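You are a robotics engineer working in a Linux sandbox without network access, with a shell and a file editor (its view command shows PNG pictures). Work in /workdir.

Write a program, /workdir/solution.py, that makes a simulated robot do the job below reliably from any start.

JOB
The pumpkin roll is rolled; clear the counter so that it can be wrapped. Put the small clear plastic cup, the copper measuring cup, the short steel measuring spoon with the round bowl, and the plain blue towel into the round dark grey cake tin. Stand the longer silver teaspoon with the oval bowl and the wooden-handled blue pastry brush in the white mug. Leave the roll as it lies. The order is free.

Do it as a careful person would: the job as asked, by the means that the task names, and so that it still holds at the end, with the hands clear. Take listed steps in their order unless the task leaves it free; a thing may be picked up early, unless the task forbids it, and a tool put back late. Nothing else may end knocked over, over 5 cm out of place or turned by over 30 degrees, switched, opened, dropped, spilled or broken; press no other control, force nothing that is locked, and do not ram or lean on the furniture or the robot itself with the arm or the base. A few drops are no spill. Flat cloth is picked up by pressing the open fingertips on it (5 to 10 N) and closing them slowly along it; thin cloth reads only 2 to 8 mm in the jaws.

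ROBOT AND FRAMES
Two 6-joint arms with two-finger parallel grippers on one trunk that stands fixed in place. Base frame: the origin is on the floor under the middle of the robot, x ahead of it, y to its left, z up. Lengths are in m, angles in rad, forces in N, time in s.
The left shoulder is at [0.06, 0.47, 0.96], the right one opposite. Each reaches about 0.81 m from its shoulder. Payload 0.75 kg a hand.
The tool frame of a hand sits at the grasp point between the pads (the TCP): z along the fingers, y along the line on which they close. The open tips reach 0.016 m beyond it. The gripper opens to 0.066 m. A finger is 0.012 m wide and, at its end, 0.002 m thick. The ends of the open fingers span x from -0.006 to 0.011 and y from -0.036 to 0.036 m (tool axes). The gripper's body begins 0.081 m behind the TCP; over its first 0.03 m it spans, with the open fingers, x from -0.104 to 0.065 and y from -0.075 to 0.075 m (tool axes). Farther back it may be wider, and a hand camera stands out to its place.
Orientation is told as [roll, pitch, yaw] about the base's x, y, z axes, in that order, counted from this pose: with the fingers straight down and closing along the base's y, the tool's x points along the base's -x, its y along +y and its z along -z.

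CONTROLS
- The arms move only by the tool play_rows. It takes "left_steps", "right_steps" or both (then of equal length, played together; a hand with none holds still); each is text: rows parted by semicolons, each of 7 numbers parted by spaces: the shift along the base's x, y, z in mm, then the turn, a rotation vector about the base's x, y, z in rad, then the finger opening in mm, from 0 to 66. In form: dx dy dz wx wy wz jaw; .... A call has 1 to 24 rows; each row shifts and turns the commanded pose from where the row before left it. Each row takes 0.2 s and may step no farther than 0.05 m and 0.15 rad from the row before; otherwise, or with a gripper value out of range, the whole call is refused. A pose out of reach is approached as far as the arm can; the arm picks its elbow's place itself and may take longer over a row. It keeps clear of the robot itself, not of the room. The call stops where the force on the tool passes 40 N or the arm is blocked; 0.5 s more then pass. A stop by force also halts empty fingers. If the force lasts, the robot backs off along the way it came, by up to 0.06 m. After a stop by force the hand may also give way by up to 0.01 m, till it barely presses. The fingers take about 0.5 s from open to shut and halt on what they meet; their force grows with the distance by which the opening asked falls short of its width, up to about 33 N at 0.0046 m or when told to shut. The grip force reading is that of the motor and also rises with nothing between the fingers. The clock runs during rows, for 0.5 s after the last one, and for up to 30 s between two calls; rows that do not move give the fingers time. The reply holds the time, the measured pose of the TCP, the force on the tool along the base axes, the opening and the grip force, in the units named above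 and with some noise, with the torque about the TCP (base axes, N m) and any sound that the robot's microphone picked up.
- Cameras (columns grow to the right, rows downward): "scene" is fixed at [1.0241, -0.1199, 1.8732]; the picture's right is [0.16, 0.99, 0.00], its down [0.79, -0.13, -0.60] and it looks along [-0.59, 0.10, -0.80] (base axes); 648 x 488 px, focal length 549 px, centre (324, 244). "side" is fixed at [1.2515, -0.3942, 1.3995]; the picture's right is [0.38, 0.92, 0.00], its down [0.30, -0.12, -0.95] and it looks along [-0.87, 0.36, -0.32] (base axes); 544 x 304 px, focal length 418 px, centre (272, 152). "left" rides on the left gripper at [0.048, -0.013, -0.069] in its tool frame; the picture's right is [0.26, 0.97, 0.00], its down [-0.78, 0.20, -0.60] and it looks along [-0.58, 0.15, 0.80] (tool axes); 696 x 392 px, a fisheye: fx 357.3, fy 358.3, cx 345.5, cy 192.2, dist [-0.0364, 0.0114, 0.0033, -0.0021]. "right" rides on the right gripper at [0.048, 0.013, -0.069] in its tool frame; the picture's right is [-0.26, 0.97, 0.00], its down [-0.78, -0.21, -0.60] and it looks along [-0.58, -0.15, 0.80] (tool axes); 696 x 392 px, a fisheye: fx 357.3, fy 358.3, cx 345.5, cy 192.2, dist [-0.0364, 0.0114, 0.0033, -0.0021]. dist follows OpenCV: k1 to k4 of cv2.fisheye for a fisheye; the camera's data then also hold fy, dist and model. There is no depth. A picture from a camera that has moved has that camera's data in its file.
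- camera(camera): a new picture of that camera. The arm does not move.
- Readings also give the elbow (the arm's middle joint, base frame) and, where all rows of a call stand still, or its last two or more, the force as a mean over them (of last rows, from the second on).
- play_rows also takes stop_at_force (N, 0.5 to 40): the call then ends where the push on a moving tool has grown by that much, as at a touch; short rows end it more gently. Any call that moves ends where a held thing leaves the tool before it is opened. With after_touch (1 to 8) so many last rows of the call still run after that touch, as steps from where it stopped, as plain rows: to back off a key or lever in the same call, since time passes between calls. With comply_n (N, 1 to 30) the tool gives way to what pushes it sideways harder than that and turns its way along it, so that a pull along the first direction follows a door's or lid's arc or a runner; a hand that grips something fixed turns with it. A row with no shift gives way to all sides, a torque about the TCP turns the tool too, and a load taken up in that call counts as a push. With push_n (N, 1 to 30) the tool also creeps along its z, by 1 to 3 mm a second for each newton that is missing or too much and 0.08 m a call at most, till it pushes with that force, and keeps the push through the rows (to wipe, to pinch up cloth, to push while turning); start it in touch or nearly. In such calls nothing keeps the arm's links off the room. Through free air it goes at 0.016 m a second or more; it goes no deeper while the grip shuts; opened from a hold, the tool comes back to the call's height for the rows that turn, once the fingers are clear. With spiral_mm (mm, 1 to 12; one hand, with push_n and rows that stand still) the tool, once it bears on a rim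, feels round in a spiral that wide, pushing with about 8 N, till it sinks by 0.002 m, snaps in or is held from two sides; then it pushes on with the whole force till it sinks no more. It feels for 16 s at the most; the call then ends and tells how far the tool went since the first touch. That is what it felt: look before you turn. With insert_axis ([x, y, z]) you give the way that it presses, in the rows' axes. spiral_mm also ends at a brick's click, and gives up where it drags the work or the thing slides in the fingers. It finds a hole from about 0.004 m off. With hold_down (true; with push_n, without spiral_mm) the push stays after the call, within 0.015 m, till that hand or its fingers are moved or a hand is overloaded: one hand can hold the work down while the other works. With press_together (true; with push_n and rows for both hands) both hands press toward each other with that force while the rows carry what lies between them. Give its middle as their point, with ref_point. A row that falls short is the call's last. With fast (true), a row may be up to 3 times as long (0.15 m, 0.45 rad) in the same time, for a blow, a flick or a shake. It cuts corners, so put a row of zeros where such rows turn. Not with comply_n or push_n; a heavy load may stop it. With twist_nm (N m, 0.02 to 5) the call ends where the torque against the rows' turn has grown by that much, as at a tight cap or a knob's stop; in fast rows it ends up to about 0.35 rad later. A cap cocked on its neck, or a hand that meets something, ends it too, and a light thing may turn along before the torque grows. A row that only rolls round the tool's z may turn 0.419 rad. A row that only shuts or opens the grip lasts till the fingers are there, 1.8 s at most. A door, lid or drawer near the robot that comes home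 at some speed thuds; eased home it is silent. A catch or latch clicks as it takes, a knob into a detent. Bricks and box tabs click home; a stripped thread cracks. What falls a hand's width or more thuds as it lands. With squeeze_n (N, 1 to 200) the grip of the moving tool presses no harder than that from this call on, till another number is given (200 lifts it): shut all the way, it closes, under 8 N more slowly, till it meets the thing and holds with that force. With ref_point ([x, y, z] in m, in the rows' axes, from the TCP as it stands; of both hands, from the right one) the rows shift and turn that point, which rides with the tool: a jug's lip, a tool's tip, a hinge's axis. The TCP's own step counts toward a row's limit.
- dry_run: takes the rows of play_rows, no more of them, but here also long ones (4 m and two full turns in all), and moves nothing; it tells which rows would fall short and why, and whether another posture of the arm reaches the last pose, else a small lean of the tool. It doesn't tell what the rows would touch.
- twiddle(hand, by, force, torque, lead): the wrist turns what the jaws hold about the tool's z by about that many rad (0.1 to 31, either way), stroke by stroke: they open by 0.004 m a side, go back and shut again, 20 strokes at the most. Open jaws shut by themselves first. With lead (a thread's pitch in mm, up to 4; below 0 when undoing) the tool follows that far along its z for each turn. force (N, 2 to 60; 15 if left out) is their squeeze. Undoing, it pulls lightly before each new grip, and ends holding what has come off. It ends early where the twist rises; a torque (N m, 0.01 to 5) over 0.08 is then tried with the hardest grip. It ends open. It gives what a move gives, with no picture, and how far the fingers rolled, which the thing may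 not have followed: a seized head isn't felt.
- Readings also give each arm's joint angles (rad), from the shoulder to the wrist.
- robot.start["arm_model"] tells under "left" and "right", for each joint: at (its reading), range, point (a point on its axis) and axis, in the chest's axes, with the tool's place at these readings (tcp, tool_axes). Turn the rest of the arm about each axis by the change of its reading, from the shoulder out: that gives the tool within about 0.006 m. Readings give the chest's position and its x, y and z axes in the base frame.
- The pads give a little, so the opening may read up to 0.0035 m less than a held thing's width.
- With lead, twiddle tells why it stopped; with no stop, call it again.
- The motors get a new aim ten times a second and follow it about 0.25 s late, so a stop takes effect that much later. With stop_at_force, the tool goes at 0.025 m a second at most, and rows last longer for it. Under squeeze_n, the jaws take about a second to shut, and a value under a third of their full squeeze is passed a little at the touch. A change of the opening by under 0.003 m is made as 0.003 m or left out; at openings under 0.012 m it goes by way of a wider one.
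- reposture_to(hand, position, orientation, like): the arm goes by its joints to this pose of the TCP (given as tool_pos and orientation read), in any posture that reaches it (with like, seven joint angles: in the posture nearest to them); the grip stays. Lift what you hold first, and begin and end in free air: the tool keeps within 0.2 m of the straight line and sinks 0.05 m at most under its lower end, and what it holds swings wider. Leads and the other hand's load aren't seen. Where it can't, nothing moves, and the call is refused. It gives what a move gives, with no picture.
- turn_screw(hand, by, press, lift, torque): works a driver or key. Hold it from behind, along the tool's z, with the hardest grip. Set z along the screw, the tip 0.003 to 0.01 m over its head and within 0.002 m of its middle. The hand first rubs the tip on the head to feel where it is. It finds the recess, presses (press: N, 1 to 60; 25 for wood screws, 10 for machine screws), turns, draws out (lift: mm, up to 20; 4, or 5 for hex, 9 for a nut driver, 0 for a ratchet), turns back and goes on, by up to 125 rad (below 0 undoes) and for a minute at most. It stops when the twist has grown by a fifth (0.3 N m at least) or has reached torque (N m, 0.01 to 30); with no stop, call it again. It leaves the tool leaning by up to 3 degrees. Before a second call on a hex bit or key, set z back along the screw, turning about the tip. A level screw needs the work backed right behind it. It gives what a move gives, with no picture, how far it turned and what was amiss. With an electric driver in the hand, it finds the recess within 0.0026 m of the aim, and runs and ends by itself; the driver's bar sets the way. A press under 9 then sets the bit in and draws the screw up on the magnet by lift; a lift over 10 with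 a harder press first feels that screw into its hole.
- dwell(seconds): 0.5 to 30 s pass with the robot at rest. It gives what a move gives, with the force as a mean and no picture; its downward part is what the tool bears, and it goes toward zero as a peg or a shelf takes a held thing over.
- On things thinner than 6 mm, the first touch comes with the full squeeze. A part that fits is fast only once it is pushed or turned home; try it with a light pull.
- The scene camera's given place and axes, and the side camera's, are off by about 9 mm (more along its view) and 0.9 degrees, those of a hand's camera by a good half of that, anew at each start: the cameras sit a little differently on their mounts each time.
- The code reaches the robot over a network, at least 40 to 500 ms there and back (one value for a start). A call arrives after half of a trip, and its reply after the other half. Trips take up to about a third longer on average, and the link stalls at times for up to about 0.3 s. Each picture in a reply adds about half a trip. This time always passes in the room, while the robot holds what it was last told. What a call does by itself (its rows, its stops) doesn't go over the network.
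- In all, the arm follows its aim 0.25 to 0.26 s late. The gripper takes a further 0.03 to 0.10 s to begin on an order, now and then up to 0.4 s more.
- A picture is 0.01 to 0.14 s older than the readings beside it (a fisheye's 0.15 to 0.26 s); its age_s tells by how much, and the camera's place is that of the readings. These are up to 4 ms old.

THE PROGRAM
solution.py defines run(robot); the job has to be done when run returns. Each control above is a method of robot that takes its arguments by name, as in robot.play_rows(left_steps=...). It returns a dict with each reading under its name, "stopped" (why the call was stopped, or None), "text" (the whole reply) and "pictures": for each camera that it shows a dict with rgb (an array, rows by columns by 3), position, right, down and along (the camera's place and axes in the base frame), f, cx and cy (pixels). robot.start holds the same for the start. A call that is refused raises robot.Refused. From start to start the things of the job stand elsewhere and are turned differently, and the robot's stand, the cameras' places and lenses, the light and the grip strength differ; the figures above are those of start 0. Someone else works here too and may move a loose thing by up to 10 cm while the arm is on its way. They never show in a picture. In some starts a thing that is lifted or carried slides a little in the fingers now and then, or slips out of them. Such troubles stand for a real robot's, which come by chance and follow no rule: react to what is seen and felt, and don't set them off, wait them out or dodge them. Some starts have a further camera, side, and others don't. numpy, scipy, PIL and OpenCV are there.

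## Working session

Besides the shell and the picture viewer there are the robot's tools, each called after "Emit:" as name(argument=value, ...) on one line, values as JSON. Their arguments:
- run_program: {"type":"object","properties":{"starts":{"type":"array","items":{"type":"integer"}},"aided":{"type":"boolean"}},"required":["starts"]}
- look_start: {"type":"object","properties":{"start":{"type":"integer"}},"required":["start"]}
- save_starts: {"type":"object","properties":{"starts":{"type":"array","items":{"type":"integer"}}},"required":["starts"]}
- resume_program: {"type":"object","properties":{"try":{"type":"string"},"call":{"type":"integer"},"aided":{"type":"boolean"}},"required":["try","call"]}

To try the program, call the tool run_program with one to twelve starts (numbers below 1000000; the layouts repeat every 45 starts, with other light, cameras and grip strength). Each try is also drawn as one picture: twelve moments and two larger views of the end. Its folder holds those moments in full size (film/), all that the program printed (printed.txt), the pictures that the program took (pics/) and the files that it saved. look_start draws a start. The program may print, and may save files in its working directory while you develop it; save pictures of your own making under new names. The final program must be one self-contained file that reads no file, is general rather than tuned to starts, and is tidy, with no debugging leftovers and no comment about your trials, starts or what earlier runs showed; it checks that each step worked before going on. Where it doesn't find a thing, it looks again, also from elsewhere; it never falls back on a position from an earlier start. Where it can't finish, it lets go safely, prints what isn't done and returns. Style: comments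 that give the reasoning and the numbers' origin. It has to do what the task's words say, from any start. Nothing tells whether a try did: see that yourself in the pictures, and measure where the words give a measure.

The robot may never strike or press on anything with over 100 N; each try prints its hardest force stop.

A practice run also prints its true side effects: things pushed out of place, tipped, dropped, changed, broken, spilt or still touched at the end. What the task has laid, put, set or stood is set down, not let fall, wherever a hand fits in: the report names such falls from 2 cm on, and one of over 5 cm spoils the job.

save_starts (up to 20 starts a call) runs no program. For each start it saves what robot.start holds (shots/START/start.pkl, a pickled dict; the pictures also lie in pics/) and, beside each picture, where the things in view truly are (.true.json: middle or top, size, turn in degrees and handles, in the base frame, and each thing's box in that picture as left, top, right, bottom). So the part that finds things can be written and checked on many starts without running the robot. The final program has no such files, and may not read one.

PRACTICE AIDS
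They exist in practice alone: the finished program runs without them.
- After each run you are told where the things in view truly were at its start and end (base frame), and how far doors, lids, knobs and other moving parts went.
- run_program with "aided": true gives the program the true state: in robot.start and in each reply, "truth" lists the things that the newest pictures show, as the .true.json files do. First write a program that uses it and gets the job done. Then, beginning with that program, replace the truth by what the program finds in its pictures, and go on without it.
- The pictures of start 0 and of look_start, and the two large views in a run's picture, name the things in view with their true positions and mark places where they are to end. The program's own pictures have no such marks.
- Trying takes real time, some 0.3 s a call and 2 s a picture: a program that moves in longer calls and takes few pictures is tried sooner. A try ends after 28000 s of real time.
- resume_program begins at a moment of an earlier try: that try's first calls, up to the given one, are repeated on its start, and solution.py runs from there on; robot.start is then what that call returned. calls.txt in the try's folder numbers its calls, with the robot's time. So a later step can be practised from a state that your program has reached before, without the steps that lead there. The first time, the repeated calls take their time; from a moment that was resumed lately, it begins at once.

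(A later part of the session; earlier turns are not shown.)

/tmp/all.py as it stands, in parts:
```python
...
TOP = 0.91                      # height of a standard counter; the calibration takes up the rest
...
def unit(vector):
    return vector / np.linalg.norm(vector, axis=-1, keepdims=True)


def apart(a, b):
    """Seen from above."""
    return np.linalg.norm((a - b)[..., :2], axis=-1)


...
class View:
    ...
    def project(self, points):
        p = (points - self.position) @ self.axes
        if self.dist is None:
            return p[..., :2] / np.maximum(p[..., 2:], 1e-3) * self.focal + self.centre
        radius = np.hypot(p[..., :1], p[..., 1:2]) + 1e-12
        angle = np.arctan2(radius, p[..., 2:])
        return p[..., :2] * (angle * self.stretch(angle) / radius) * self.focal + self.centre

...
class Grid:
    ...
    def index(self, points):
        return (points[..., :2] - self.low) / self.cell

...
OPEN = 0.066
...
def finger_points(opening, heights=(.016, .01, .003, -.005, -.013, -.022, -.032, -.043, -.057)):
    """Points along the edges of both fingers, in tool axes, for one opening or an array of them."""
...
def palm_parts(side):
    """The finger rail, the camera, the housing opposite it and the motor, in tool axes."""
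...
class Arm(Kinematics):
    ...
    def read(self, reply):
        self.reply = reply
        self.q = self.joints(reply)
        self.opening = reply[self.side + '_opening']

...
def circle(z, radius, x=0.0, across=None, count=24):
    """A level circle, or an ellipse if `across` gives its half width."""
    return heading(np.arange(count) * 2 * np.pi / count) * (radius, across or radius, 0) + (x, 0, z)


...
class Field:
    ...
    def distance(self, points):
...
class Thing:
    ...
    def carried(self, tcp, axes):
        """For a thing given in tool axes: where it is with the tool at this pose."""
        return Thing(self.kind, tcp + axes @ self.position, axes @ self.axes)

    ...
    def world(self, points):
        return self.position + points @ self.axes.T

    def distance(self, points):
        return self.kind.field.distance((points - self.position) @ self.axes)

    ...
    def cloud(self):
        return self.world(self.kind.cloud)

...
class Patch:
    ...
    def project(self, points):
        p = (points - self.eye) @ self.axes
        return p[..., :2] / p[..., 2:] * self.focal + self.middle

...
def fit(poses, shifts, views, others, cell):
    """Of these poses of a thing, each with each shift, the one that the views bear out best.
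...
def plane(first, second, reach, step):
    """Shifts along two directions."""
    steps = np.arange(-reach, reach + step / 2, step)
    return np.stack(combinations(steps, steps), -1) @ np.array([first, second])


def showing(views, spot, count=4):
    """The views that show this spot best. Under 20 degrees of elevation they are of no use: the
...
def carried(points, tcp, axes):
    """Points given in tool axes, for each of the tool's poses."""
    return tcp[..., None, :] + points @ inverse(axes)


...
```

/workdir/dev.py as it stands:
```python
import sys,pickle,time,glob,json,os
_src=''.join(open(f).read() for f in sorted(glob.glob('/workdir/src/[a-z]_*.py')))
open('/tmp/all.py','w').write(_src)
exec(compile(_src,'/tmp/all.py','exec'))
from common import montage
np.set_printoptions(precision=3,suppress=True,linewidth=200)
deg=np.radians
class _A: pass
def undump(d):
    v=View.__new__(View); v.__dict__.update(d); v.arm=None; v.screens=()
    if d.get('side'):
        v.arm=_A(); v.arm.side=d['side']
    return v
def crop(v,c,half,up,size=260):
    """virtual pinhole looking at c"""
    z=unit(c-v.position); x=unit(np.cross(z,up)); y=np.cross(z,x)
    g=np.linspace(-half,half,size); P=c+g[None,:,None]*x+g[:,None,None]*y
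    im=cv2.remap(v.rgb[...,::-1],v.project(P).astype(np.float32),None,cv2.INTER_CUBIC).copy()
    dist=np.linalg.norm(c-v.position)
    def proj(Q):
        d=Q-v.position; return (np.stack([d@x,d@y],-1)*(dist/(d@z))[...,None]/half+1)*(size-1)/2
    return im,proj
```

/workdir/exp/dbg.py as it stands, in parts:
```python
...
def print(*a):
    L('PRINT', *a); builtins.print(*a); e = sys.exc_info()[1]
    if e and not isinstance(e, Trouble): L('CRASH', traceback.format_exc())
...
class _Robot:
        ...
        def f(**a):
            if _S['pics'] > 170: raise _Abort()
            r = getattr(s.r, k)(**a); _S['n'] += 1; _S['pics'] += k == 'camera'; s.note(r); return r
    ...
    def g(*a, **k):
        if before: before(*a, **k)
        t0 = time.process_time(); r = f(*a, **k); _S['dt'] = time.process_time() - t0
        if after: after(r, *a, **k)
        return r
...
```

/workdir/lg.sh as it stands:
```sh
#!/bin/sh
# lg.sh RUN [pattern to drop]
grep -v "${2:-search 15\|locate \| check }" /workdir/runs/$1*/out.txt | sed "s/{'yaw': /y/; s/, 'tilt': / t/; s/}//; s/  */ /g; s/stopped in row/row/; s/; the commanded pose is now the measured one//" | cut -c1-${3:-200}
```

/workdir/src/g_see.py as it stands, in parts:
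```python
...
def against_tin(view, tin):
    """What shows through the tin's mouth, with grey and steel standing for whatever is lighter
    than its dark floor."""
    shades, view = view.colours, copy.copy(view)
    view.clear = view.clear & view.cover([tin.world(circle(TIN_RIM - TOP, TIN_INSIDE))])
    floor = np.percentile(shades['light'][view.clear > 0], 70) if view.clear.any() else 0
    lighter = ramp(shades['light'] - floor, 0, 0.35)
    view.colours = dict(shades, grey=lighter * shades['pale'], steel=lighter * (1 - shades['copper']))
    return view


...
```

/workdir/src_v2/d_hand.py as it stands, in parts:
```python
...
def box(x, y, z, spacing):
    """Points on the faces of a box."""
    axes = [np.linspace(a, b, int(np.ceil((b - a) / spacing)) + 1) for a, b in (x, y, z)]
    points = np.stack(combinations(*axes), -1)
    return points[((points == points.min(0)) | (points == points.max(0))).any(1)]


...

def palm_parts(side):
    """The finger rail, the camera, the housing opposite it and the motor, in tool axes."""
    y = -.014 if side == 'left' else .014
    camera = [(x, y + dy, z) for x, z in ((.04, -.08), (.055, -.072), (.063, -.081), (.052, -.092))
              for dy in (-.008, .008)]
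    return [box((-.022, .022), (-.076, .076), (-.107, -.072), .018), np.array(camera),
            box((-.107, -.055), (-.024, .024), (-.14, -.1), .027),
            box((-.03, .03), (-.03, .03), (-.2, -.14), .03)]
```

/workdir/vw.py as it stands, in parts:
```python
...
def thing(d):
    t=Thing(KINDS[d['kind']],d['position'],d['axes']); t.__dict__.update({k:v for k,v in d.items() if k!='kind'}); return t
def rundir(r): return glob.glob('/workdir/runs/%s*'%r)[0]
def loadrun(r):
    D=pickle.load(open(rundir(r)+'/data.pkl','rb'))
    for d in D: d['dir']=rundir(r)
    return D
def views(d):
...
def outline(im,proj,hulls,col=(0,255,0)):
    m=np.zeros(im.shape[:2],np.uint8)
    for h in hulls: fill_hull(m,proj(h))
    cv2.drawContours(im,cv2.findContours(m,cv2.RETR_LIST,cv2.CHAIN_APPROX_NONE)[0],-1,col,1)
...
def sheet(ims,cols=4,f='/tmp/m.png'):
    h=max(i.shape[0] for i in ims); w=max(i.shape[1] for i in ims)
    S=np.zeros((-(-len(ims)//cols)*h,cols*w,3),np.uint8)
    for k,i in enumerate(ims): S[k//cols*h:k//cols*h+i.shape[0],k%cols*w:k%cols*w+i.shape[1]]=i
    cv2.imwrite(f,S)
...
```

View /tmp/m.png

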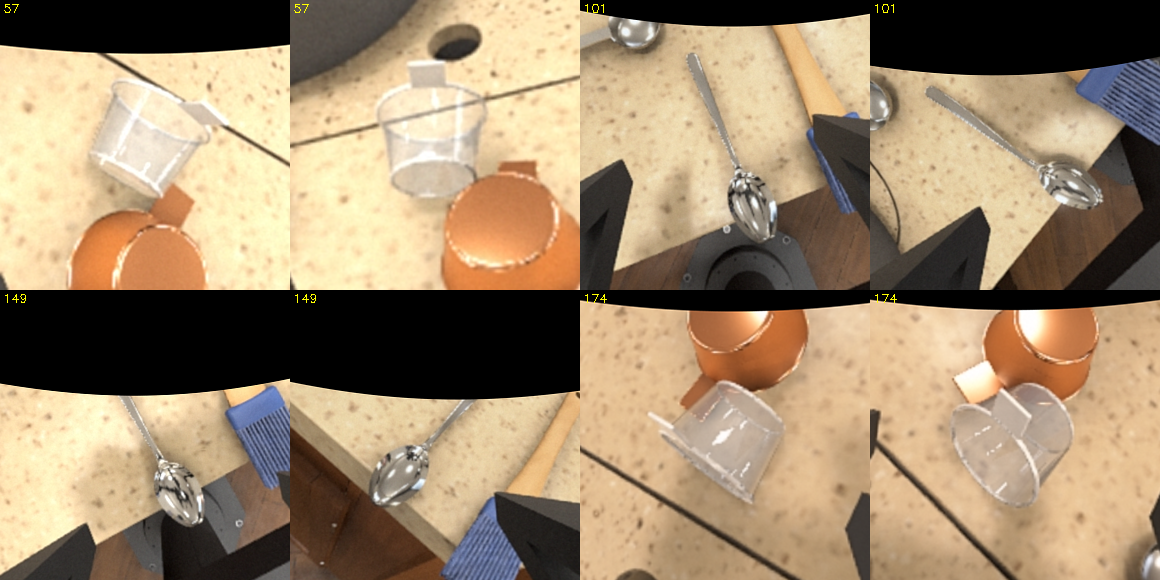

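```bash
cd /workdir && python - <<'EOF'
from vw import *
for r,n in (('017_start2',63),('017_start2',79),('018_start10',64),('018_start10',81),('018_start29',74),('018_start29',92),('018_start15',163),('018_start19',154)):
    d=[x for x in loadrun(r) if x['n']==n and x['tag']=='check'][0]
    T={k:thing(t) for k,t in d['things'].items()}; tcp,ax=d['arms']['left']['pose']; cup=T['clear cup']
    # the grip: cup point 13 mm behind tips
    p=cup.world(np.array([0,0,.0165])); g=p-ax@(0.0025,0,0.003)
    low=carried(finger_points(OPEN,[.016]),g,ax)[:,2].min(); g[2]+=max(0,TOP+.003-low)
    print(r,n,'x',ax[:,0],'y',ax[:,1],'z',ax[:,2],'hover-g',(tcp-g)*1000)
    parts=dict(zip(['rail','cam','housing','motor'],palm_parts('left'))); F=finger_points(OPEN); parts['f1']=F[:len(F)//2]; parts['f2']=F[len(F)//2:]
    o=''
    for k,P in parts.items():
        W=g+P@ax.T; ds={n[:6]:t.distance(W).min() for n,t in T.items()}; ds['top']=W[:,2].min()-TOP
        o+='  %s: '%k+' '.join('%s %d'%(a,b*1000) for a,b in ds.items() if b<.02)
    print(o)
EOF
```

```text
017_start2 63 x [ 0.112 -0.727  0.677] y [-0.874 -0.396 -0.28 ] z [ 0.472 -0.56  -0.681] hover-g [-22.058  14.413  58.155]
  rail: cake t 6  cam:   housing: cake t 6 top 14  motor: cake t 19  f1: measur 15 clear  8 top 3  f2: clear  6
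017_start2 79 x [ 0.187 -0.733  0.654] y [-0.897 -0.399 -0.192] z [ 0.401 -0.551 -0.732] hover-g [-19.256  17.17   53.199]
  rail: cake t 10  cam:   housing: cake t 5  motor:   f1: measur 18 clear  9 top 3  f2: clear  5 top 16
018_start10 64 x [ 0.12  -0.73   0.673] y [-0.876 -0.397 -0.273] z [ 0.466 -0.557 -0.687] hover-g [-24.883  12.459  53.608]
  rail: cake t 8  cam:   housing: cake t 4 top 15  motor: cake t 19  f1: measur 16 clear  8 top 3  f2: clear  6
018_start10 81 x [-0.358  0.633 -0.687] y [0.796 0.592 0.13 ] z [ 0.488 -0.5   -0.715] hover-g [-5.364 -3.508 60.965]
  rail: cake t 14  cam: cake t 5  housing:   motor:   f1: clear  5 top 11  f2: copper 17 measur 14 clear  9 top 3
018_start29 74 x [ 0.106 -0.724  0.681] y [-0.873 -0.396 -0.285] z [ 0.476 -0.565 -0.674] hover-g [-21.74   13.592  61.234]
  rail: cake t 6  cam:   housing: cake t 4 top 13  motor: cake t 17  f1: measur 14 clear  8 top 3  f2: clear  6
018_start29 92 x [-0.319  0.69  -0.65 ] y [0.751 0.602 0.27 ] z [ 0.578 -0.402 -0.711] hover-g [-11.504  -9.968  58.528]
  rail:   cam: cake t 10  housing:   motor:   f1: clear  6  f2: copper 16 measur 12 clear  8 top 3
018_start15 163 x [ 0.391 -0.6    0.698] y [-0.876 -0.476  0.081] z [ 0.284 -0.643 -0.711] hover-g [-6.63  21.955 59.317]
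  rail: cake t 4  cam:   housing: cake t 5 top 14  motor:   f1: clear  10 top 9  f2: copper 15 clear  6 top 3
018_start19 154 x [-0.429  0.672 -0.604] y [0.776 0.616 0.133] z [ 0.461 -0.412 -0.786] hover-g [-20.489  10.157  58.379]
  rail:   cam: cake t 11  housing:   motor:   f1: clear  5 top 12  f2: copper 16 measur 18 clear  9 top 3
```

```bash
cd /workdir && python - <<'EOF'
from vw import *
C=[]
for r in ('017_start2','017_start6','017_start7','017_start9','018_start10','018_start29','018_start19','018_start15'):
    for d in loadrun(r):
        if d['tag'] not in('check','held','standing','look'): continue
        for i,v in enumerate(d['views']):
            if d['tag']=='look' and v['side']: continue
            for side,a in d['arms'].items():
                if v['side']==side: continue
                tcp,ax=a['pose']; c=tcp+ax@(-.05,0,-.12); e=v['position']; ray=unit(c-e); dist=np.linalg.norm(c-e)
                if ray@v['axes'][:,2]>.9: C.append((abs(ray@ax[:,1]),abs(ray@ax[:,2]),abs(ray@ax[:,0]),dist/v['focal'][0]*1000,r,d,i,side))
ims=[]; used=set()
for key,cnt in ((lambda c:-c[0]+.25*c[3],5),(lambda c:-c[1]+.25*c[3],2),(lambda c:-c[2]+.25*c[3],1)):
    k=0
    for c in sorted(C,key=key):
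        if (c[4],key) in used: continue
        used.add((c[4],key)); d=c[5]; v=views(d)[c[6]]; tcp,ax=d['arms'][c[7]]['pose']
        im,proj=crop(v,tcp+ax@(-.03,0,-.12),.13,-v.axes[:,1],300); im=np.uint8(255*(im/255)**.55)
        for h,col in zip(palm_parts(c[7]),[(0,255,0),(0,0,255),(255,0,255),(255,255,0)]): outline(im,proj,[tcp+h@ax.T],col)
        cv2.putText(im,'%s %d'%(c[4],d['n']),(3,12),0,.4,(0,255,255),1); ims.append(im); k+=1
        if k==cnt: break
sheet(ims)
EOF
```

```text
(no output)
```

View /tmp/m.png

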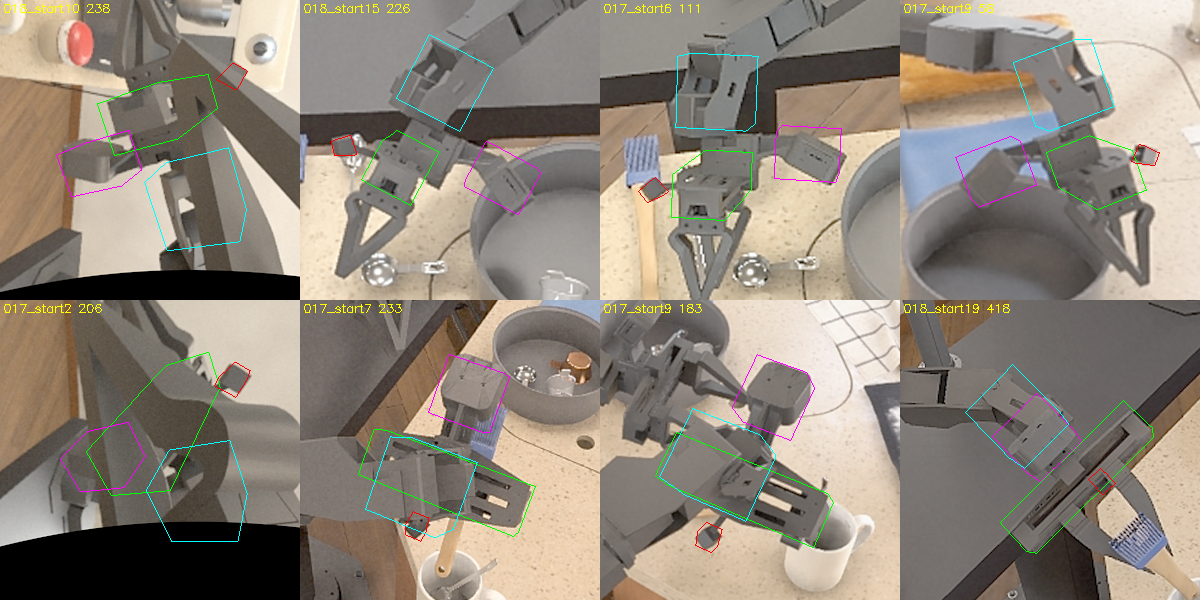

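```bash
cd /workdir && python - <<'EOF'
p='src/d_hand.py'; s=open(p).read()
a=s.index("def palm_parts")
s=s[:a]+'''def palm_parts(side):
    """The finger rail, the camera, the housing opposite it, its bracket and the motor, in tool
    axes. The points lie close enough that a thin rim cannot slip in between them."""
    y = -.014 if side == 'left' else .014
    camera = [(x, y + dy, z) for x, z in ((.04, -.08), (.055, -.072), (.063, -.081), (.052, -.092), (.03, -.095))
              for dy in (-.008, .008)]
    return [box((-.022, .022), (-.076, .076), (-.107, -.072), .015), np.array(camera),
            box((-.107, -.055), (-.024, .024), (-.14, -.1), .014),
            box((-.045, .024), (-.02, .02), (-.134, -.112), .014),
            box((-.03, .03), (-.03, .03), (-.2, -.14), .02)]
'''
open(p,'w').write(s)
EOF
python - <<'EOF'
import os; os.chdir('/workdir')
from vw import *
print([len(p) for p in palm_parts('left')])
for r,n in (('017_start2',63),('017_start2',79),('018_start10',64),('018_start10',81),('018_start29',74),('018_start29',92),('018_start15',163),('018_start19',154)):
    d=[x for x in loadrun(r) if x['n']==n and x['tag']=='check'][0]
    T={k:thing(t) for k,t in d['things'].items()}; tcp,ax=d['arms']['left']['pose']; cup=T['clear cup']
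    p=cup.world(np.array([0,0,.0165])); g=p-ax@(0.0025,0,0.003)
    low=carried(finger_points(OPEN,[.016]),g,ax)[:,2].min(); g[2]+=max(0,TOP+.003-low)
    print(r,n,[int(1000*T['cake tin'].distance(g+P@ax.T).min()) for P in palm_parts('left')])
EOF
./lg.sh 018_start19 'search 15\|reach miss\|lifted' 200 | sed -n '6,48p' | cut -c1-180
```

```text
[152, 10, 82, 64, 56]
017_start2 63 [6, 59, 6, 0, 19]
017_start2 79 [10, 64, 5, 5, 25]
018_start10 64 [8, 60, 4, 1, 19]
018_start10 81 [13, 5, 70, 14, 25]
018_start29 74 [6, 60, 4, 1, 17]
018_start29 92 [23, 10, 70, 24, 31]
018_start15 163 [3, 55, 5, 2, 27]
018_start19 154 [24, 11, 70, 28, 40]
[ 57 135s] check 3 cake :0.36/0.61/3 mug:0.35/0.41/1 pastr:0.48/1.36/2 coppe:0.64/1.67/0 teasp:x measu:0.54/1.06/1 clear:0.39/1.56/0
[ 57 135s] direct 11.1 ('left', 'tilt 46 cost 8.8 open 66', 'x -0.000', 'drop', 'tilt 18 cost 2.3 open 62') 2s
[ 59 143s] relay 5.8 ('right', 'tilt 36 cost 2.4 open 66', 'clear cup [334.4 63. 929.8] yaw -135 rest 2') 8s
[ 64 158s] check 2 cake :0.33/0.22/3 mug:0.35/0.41/1 pastr:0.29/0.33/7 coppe:0.34/0.54/0 teasp:x measu:0.17/0.61/1 clear:0.05/0.82/2
[ 64 158s] search 2 clear cup [554. -55.5 929.8] yaw 57 rest 2 sc 0.07 seen 0.47 ['0.00'] TRUE@64 [545. -33. 936.] y132.0 t79 0s
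[ 64 158s] PRINT no longer in its place: clear cup
[ 64 158s] === stow clear cup
[ 64 158s] locate clear cup
[ 66 163s] search 1 clear cup [797. -38. 929.7] yaw 171 rest 7 sc 0.24 seen 0.40 ['0.24', '0.23'] TRUE@66 [545. -33. 936.] y132.0 t79 1s
[ 73 176s] search 3 clear cup [540.5 -32. 929.7] yaw 263 rest 5 sc 0.42 seen 1.83 ['0.05', '0.05'] TRUE@73 [545. -33. 936.] y132.0 t79 1s
[ 73 176s] check 3 cake :0.35/0.25/1 mug:0.34/0.41/1 pastr:0.42/1.63/4 coppe:0.60/1.69/0 teasp:0.26/0.36/4 measu:0.49/1.09/1 clear:0.40/1.86/0
[ 73 176s] direct 14.4 ('left', 'tilt 46 cost 12.9 open 66', 'x 0.000', 'drop', 'tilt 29 cost 1.6 open 65') 1s
[ 75 184s] relay 5.3 ('right', 'tilt 29 cost 2.6 open 64', 'clear cup [362.7 -87.4 929.7] yaw -35 rest 5') 7s
[ 80 197s] check 2 cake :0.33/0.17/2 mug:0.35/0.41/1 pastr:0.29/0.38/6 coppe:0.47/0.63/0 teasp:x measu:0.09/0.46/3 clear:0.12/1.01/5
[ 80 197s] search 2 measuring spoon [445.5 -40. 917. ] yaw 69 rest 0 sc 0.06 seen 0.52 ['0.06'] TRUE@80 [450. -16. 917.] y90.0 t0 0s
[ 80 197s] search 2 clear cup [541. -19. 926.5] yaw 312 rest 0 sc 0.09 seen 0.89 ['0.08'] TRUE@80 [545. -33. 936.] y132.0 t79 1s
[ 80 197s] PRINT no longer in its place: measuring spoon, clear cup
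[ 80 197s] let go at opening 66.0
[ 81 200s] === stow clear cup
[ 81 200s] locate clear cup
[ 83 203s] search 1 clear cup [797. -38. 929.7] yaw 171 rest 7 sc 0.24 seen 0.40 ['0.23', '0.23'] TRUE@83 [545. -33. 936.] y132.0 t79 1s
[ 91 219s] search 3 clear cup [538. -28. 929.7] yaw 177 rest 7 sc 0.17 seen 1.84 ['0.17'] TRUE@91 [545. -33. 936.] y132.0 t79 1s
[ 98 229s] search 3 clear cup [540.5 -15. 929.7] yaw 174 rest 7 sc 0.11 seen 2.03 ['0.10'] TRUE@98 [545. -33. 936.] y132.0 t79 1s
[107 248s] search 3 clear cup [796. -16. 929.7] yaw 198 rest 7 sc 0.31 seen 0.83 ['0.22', '0.21'] TRUE@107 [545. -33. 936.] y132.0 t79 2s
[132 309s] search 7 clear cup [540.5 -31.5 929.7] yaw 263 rest 5 sc 0.37 seen 2.55 ['0.25', '0.24'] TRUE@132 [545. -33. 936.] y132.0 t79 3s
[139 323s] search 3 clear cup [539.5 -29.5 929.8] yaw 263 rest 2 sc 0.39 seen 1.59 ['0.27'] TRUE@139 [545. -33. 936.] y132.0 t79 1s
[139 323s] check 3 cake :0.35/0.62/3 mug:0.35/0.41/1 pastr:0.49/1.37/2 coppe:0.66/1.66/0 teasp:x clear:0.39/1.60/0
[139 323s] locate measuring spoon
[141 329s] search 1 measuring spoon [445.5 -38.5 917. ] yaw 91 rest 0 sc 0.35 seen 0.37 ['0.18', '0.18'] TRUE@141 [450. -16. 917.] y90.0 t0 1s
[148 341s] search 3 measuring spoon [445.5 -39.5 917. ] yaw 89 rest 0 sc 0.58 seen 1.79 ['0.25', '0.10'] TRUE@148 [450. -16. 917.] y90.0 t0 1s
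[148 341s] check 3 cake :0.36/0.24/2 mug:0.35/0.41/1 pastr:0.39/0.55/2 coppe:0.58/1.49/0 teasp:0.41/0.87/4 measu:0.58/1.79/0 clear:0.43/1.34/2
[148 341s] direct 8.8 ('left', 'tilt 38 cost 7.4 open 66', 'x -0.000', 'drop', 'tilt 31 cost 1.4 open 65') 2s
[154 357s] check 2 cake :x mug:0.34/0.41/1 pastr:0.33/0.94/7 coppe:0.51/0.81/2 teasp:0.25/0.36/6 measu:0.33/0.32/2 clear:0.29/0.62/2
[157 364s] shut opening 47.9 grip 7.3
[158 366s] drop tilt 32 cost 1.3 open 65 [491.8 110.4 942.9] lean 68 end -1
[160 369s] check 1 cake :0.36/0.30/2 mug:0.34/0.41/1 pastr:0.28/0.38/2 coppe:0.45/0.40/0 teasp:0.27/0.36/6 measu:0.33/0.37/1
[162 374s] let go at opening 47.9
[169 382s] search 2 clear cup [481.5 116.5 933.7] yaw 257 rest 5 sc 0.64 seen 1.08 ['0.16'] TRUE@169 [485. 116. 940.] y95.0 t79 1s
[169 382s] === stow copper cup
[169 382s] locate copper cup
[177 396s] search 3 copper cup [562. -80. 925.] yaw 77 rest 0 sc 0.62 seen 2.14 [] TRUE@177 [568. -71. 925.] y78.0 t180 1s
[177 396s] check 3 cake :x mug:0.36/1.14/0 pastr:0.43/1.56/5 coppe:0.62/2.11/0 teasp:0.24/0.36/5 measu:0.56/2.00/1
[177 396s] direct 10.3 ('left', 'tilt 54 cost 5.1 open 66', 'x 0.000', 'drop', 'tilt 27 cost 5.1 open 66') 2s
```

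```bash
cd /workdir && python - <<'EOF'
from vw import *
ims=[]
for r,ns in (('018_start19',(64,80,91,98)),('018_start15',(57,))):
  for d in loadrun(r):
    if d['n'] in ns:
        for v in views(d)[:-1][:1 if d['n']>60 else 2]:
            c=v.colours; b=np.uint8(255*np.dstack([c['pale'],c['bare'],np.maximum(c['wood'],c['copper'])]))
            p=v.project(np.array([.541,-.032,.93])).astype(int)
            a=v.rgb[...,::-1].copy(); print(d['n'],v.side,'around',v.rgb[max(p[1]-70,0):p[1]+70,max(p[0]-70,0):p[0]+70].reshape(-1,3).mean(0),'cup',v.rgb[p[1]-8:p[1]+8,p[0]-8:p[0]+8].reshape(-1,3).mean(0),'elev %.0f'%np.degrees(np.arcsin(unit(v.position-(.541,-.032,.93))[2])))
            for x in (a,b): cv2.circle(x,tuple(p),60,(255,255,255),1)
            ims+=[cv2.resize(x,(348,196),interpolation=cv2.INTER_AREA) for x in (a,b)]
sheet(ims,4)
EOF
```

```text
64 right around [185.101 157.806 133.336] cup [178.184 155.586 136.066] elev 40
80 right around [171.989 146.989 126.473] cup [166.73 150.43 138.32] elev 46
91 right around [192.787 155.851 122.597] cup [190.992 166.719 145.098] elev 62
98 right around [181.07  146.68  116.585] cup [184.371 160.816 138.938] elev 69
57 right around [239.259 216.091 176.908] cup [244.668 234.906 221.277] elev 61
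57 right around [218.639 191.867 152.458] cup [245.227 236.715 218.742] elev 47
```

View /tmp/m.png

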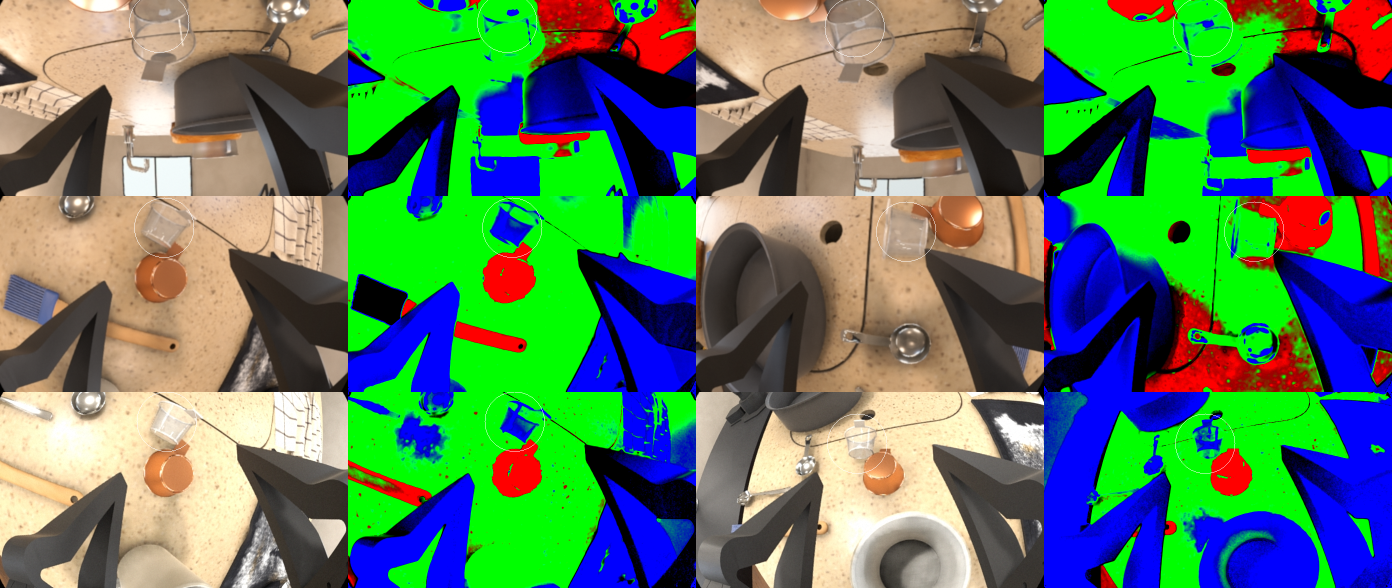

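```bash
cd /workdir && cat > t_bench.py <<'EOF'
from vw import *
TN={'clear cup':'small clear cup','copper cup':'copper measuring cup','measuring spoon':'steel measuring spoon'}
def collect(runs):
    out=[]
    for r in runs:
        D=loadrun(r); S=[d for d in D if d['tag']=='survey'][0]; first=S['truth']
        # best-scoring fit of each thing while it still lay at its first place
        def still(d,k):
            n=TN.get(k,k); return n in first and n in d['truth'] and np.linalg.norm(np.array(first[n]['centre'])-d['truth'][n]['centre'])<.002 and k not in d['stowed']
        best={}
        for d in D:
            for k,t in d['things'].items():
                if still(d,k) and apart(thing(t).cloud.mean(0),np.array(first[TN.get(k,k)]['centre']))<.03 and t.get('score',0)>best.get(k,{}).get('score',.3): best[k]=t
        done=set()
        for d in D:
            if d['tag'] not in('survey','look','check'): continue
            here=[k for k in best if still(d,k) and k in d['things'] and apart(thing(d['things'][k]).middle,thing(best[k]).middle)<.01]
            for raw,v in zip(d['views'],views(d)):
                if raw['n'] in done or (not v.side and len(done)>20): continue
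                done.add(raw['n']); out.append((r,d['n'],v,[thing(best[k]) for k in here],[thing(t) for k,t in d['things'].items() if k not in here]))
    return out
def bench(B,f):
    res={}; bare=[]
    for r,n,v,T,O in B:
        v.__dict__['colours']=f(v)
        for t in T:
            if showing([v],t.middle):
                a=fit([t],plane(*np.eye(3)[:2],.002,.001),[v],[o for o in T+O if o is not t],.001)
                if a.seen>(.5 if v.side else .2): res.setdefault(t.kind.name+('' if v.side else ' S'),[]).append((a.score,r,n))
    for k,a in sorted(res.items()):
        s=np.array([x[0] for x in a]); print('%-18s n=%3d'%(k,len(s)),np.round(np.percentile(s,[0,3,10,25,50]),2),' '.join('%s:%d'%(x[1][4:],x[2]) for x in sorted(a)[:3]))
if __name__=='__main__':
    B=collect(['017_start2','017_start6','017_start7','017_start9','018_start10','018_start15','018_start19','018_start29']); print(len(B))
    bench(B,colours)
EOF
time python t_bench.py
```

```text
bash:  6032 Killed                     python t_bench.py

real	6m12.999s
user	0m28.536s
sys	1m47.293s
```

```bash
cd /workdir && free -m | head -2 && python - <<'EOF'
p='t_bench.py'; s=open(p).read()
s=s.replace("a.seen>(.5 if v.side else .2): res.setdefault(t.kind.name+('' if v.side else ' S'),[]).append((a.score,r,n))\n","a.seen>(.5 if v.side else .2): res.setdefault(t.kind.name+('' if v.side else ' S'),[]).append((a.score,r,n))\n        del v.__dict__['colours']\n")
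open(p,'w').write(s)
EOF
time timeout 500 python t_bench.py
```

```text
               total        used        free      shared  buff/cache   available
Mem:            3984         245        3838          13          47        3738
469
cake tin           n= 21 [0.3  0.32 0.35 0.38 0.41] start19:443 start29:51 start19:50
cake tin S         n= 22 [0.26 0.28 0.31 0.34 0.37] start29:67 start29:51 start2:63
clear cup          n= 96 [0.03 0.03 0.1  0.26 0.42] start19:64 start10:75 start2:56
clear cup S        n= 22 [0.23 0.24 0.25 0.28 0.32] start19:50 start7:57 start7:49
copper cup         n=109 [0.22 0.26 0.32 0.42 0.51] start19:50 start9:50 start29:51
copper cup S       n= 26 [0.27 0.27 0.28 0.35 0.37] start9:58 start9:64 start9:50
measuring spoon    n= 95 [0.08 0.12 0.3  0.41 0.49] start10:57 start10:75 start29:85
measuring spoon S  n= 20 [0.3  0.32 0.34 0.35 0.38] start29:58 start19:50 start2:56
mug                n= 41 [0.21 0.25 0.31 0.36 0.42] start7:130 start29:51 start2:49
mug S              n= 27 [0.31 0.31 0.33 0.33 0.36] start9:50 start9:70 start2:63
pastry brush       n=113 [0.05 0.25 0.3  0.33 0.38] start2:157 start10:50 start2:79
pastry brush S     n= 22 [0.23 0.24 0.29 0.32 0.36] start19:57 start19:64 start19:50
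teaspoon           n= 96 [0.05 0.14 0.23 0.32 0.41] start19:98 start2:157 start7:158
teaspoon S         n= 18 [0.21 0.22 0.23 0.24 0.27] start9:50 start29:67 start29:51
real	0m42.200s
user	0m39.687s
sys	0m1.714s
```

```bash
cd /workdir && ls && wc -l src/* && cat build.sh && ls runs | tail -20
```

```text
__pycache__
build.sh
common.py
dev.py
doreg.py
exp
fitk.py
geo.py
lg.sh
lint.py
mont.py
pics
reg.py
runs
shots
solution.py
src
src_v1
src_v2
start0
t_bench.py
t_c2.py
t_c3.py
t_c4.py
t_cal.py
t_close.py
t_clut.py
t_col.py
t_dbg.py
t_find.py
t_hand.py
t_hand2.py
t_hand3.py
t_map.py
t_plan.py
t_rel.py
t_route.py
t_shape.py
t_slab.py
t_stat.py
t_tea.py
t_tin.py
t_tin2.py
t_v.py
tab.py
vw.py
    84 src/a_head.py
    80 src/b_kin.py
   267 src/c_cam.py
    38 src/d_hand.py
   139 src/e_arm.py
   175 src/f_things.py
   303 src/g_see.py
   129 src/h_route.py
   296 src/i_plan.py
   230 src/j_watch.py
   300 src/k_job.py
  2041 total
#!/bin/sh
cd /workdir; if [ "$1" = final ]; then cat src/[a-z]_*.py > solution.py; else cat src/[a-z]_*.py exp/dbg.py > solution.py; fi
python -m py_compile solution.py && (python -m pyflakes solution.py 2>/dev/null; wc -l solution.py)
011_start3
011_start4
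012_start1
012_start11
012_start5
012_start8
013_start0
014_start0
014_start3
015_start0
016_start1
016_start2
017_start2
017_start6
017_start7
017_start9
018_start10
018_start15
018_start19
018_start29
```

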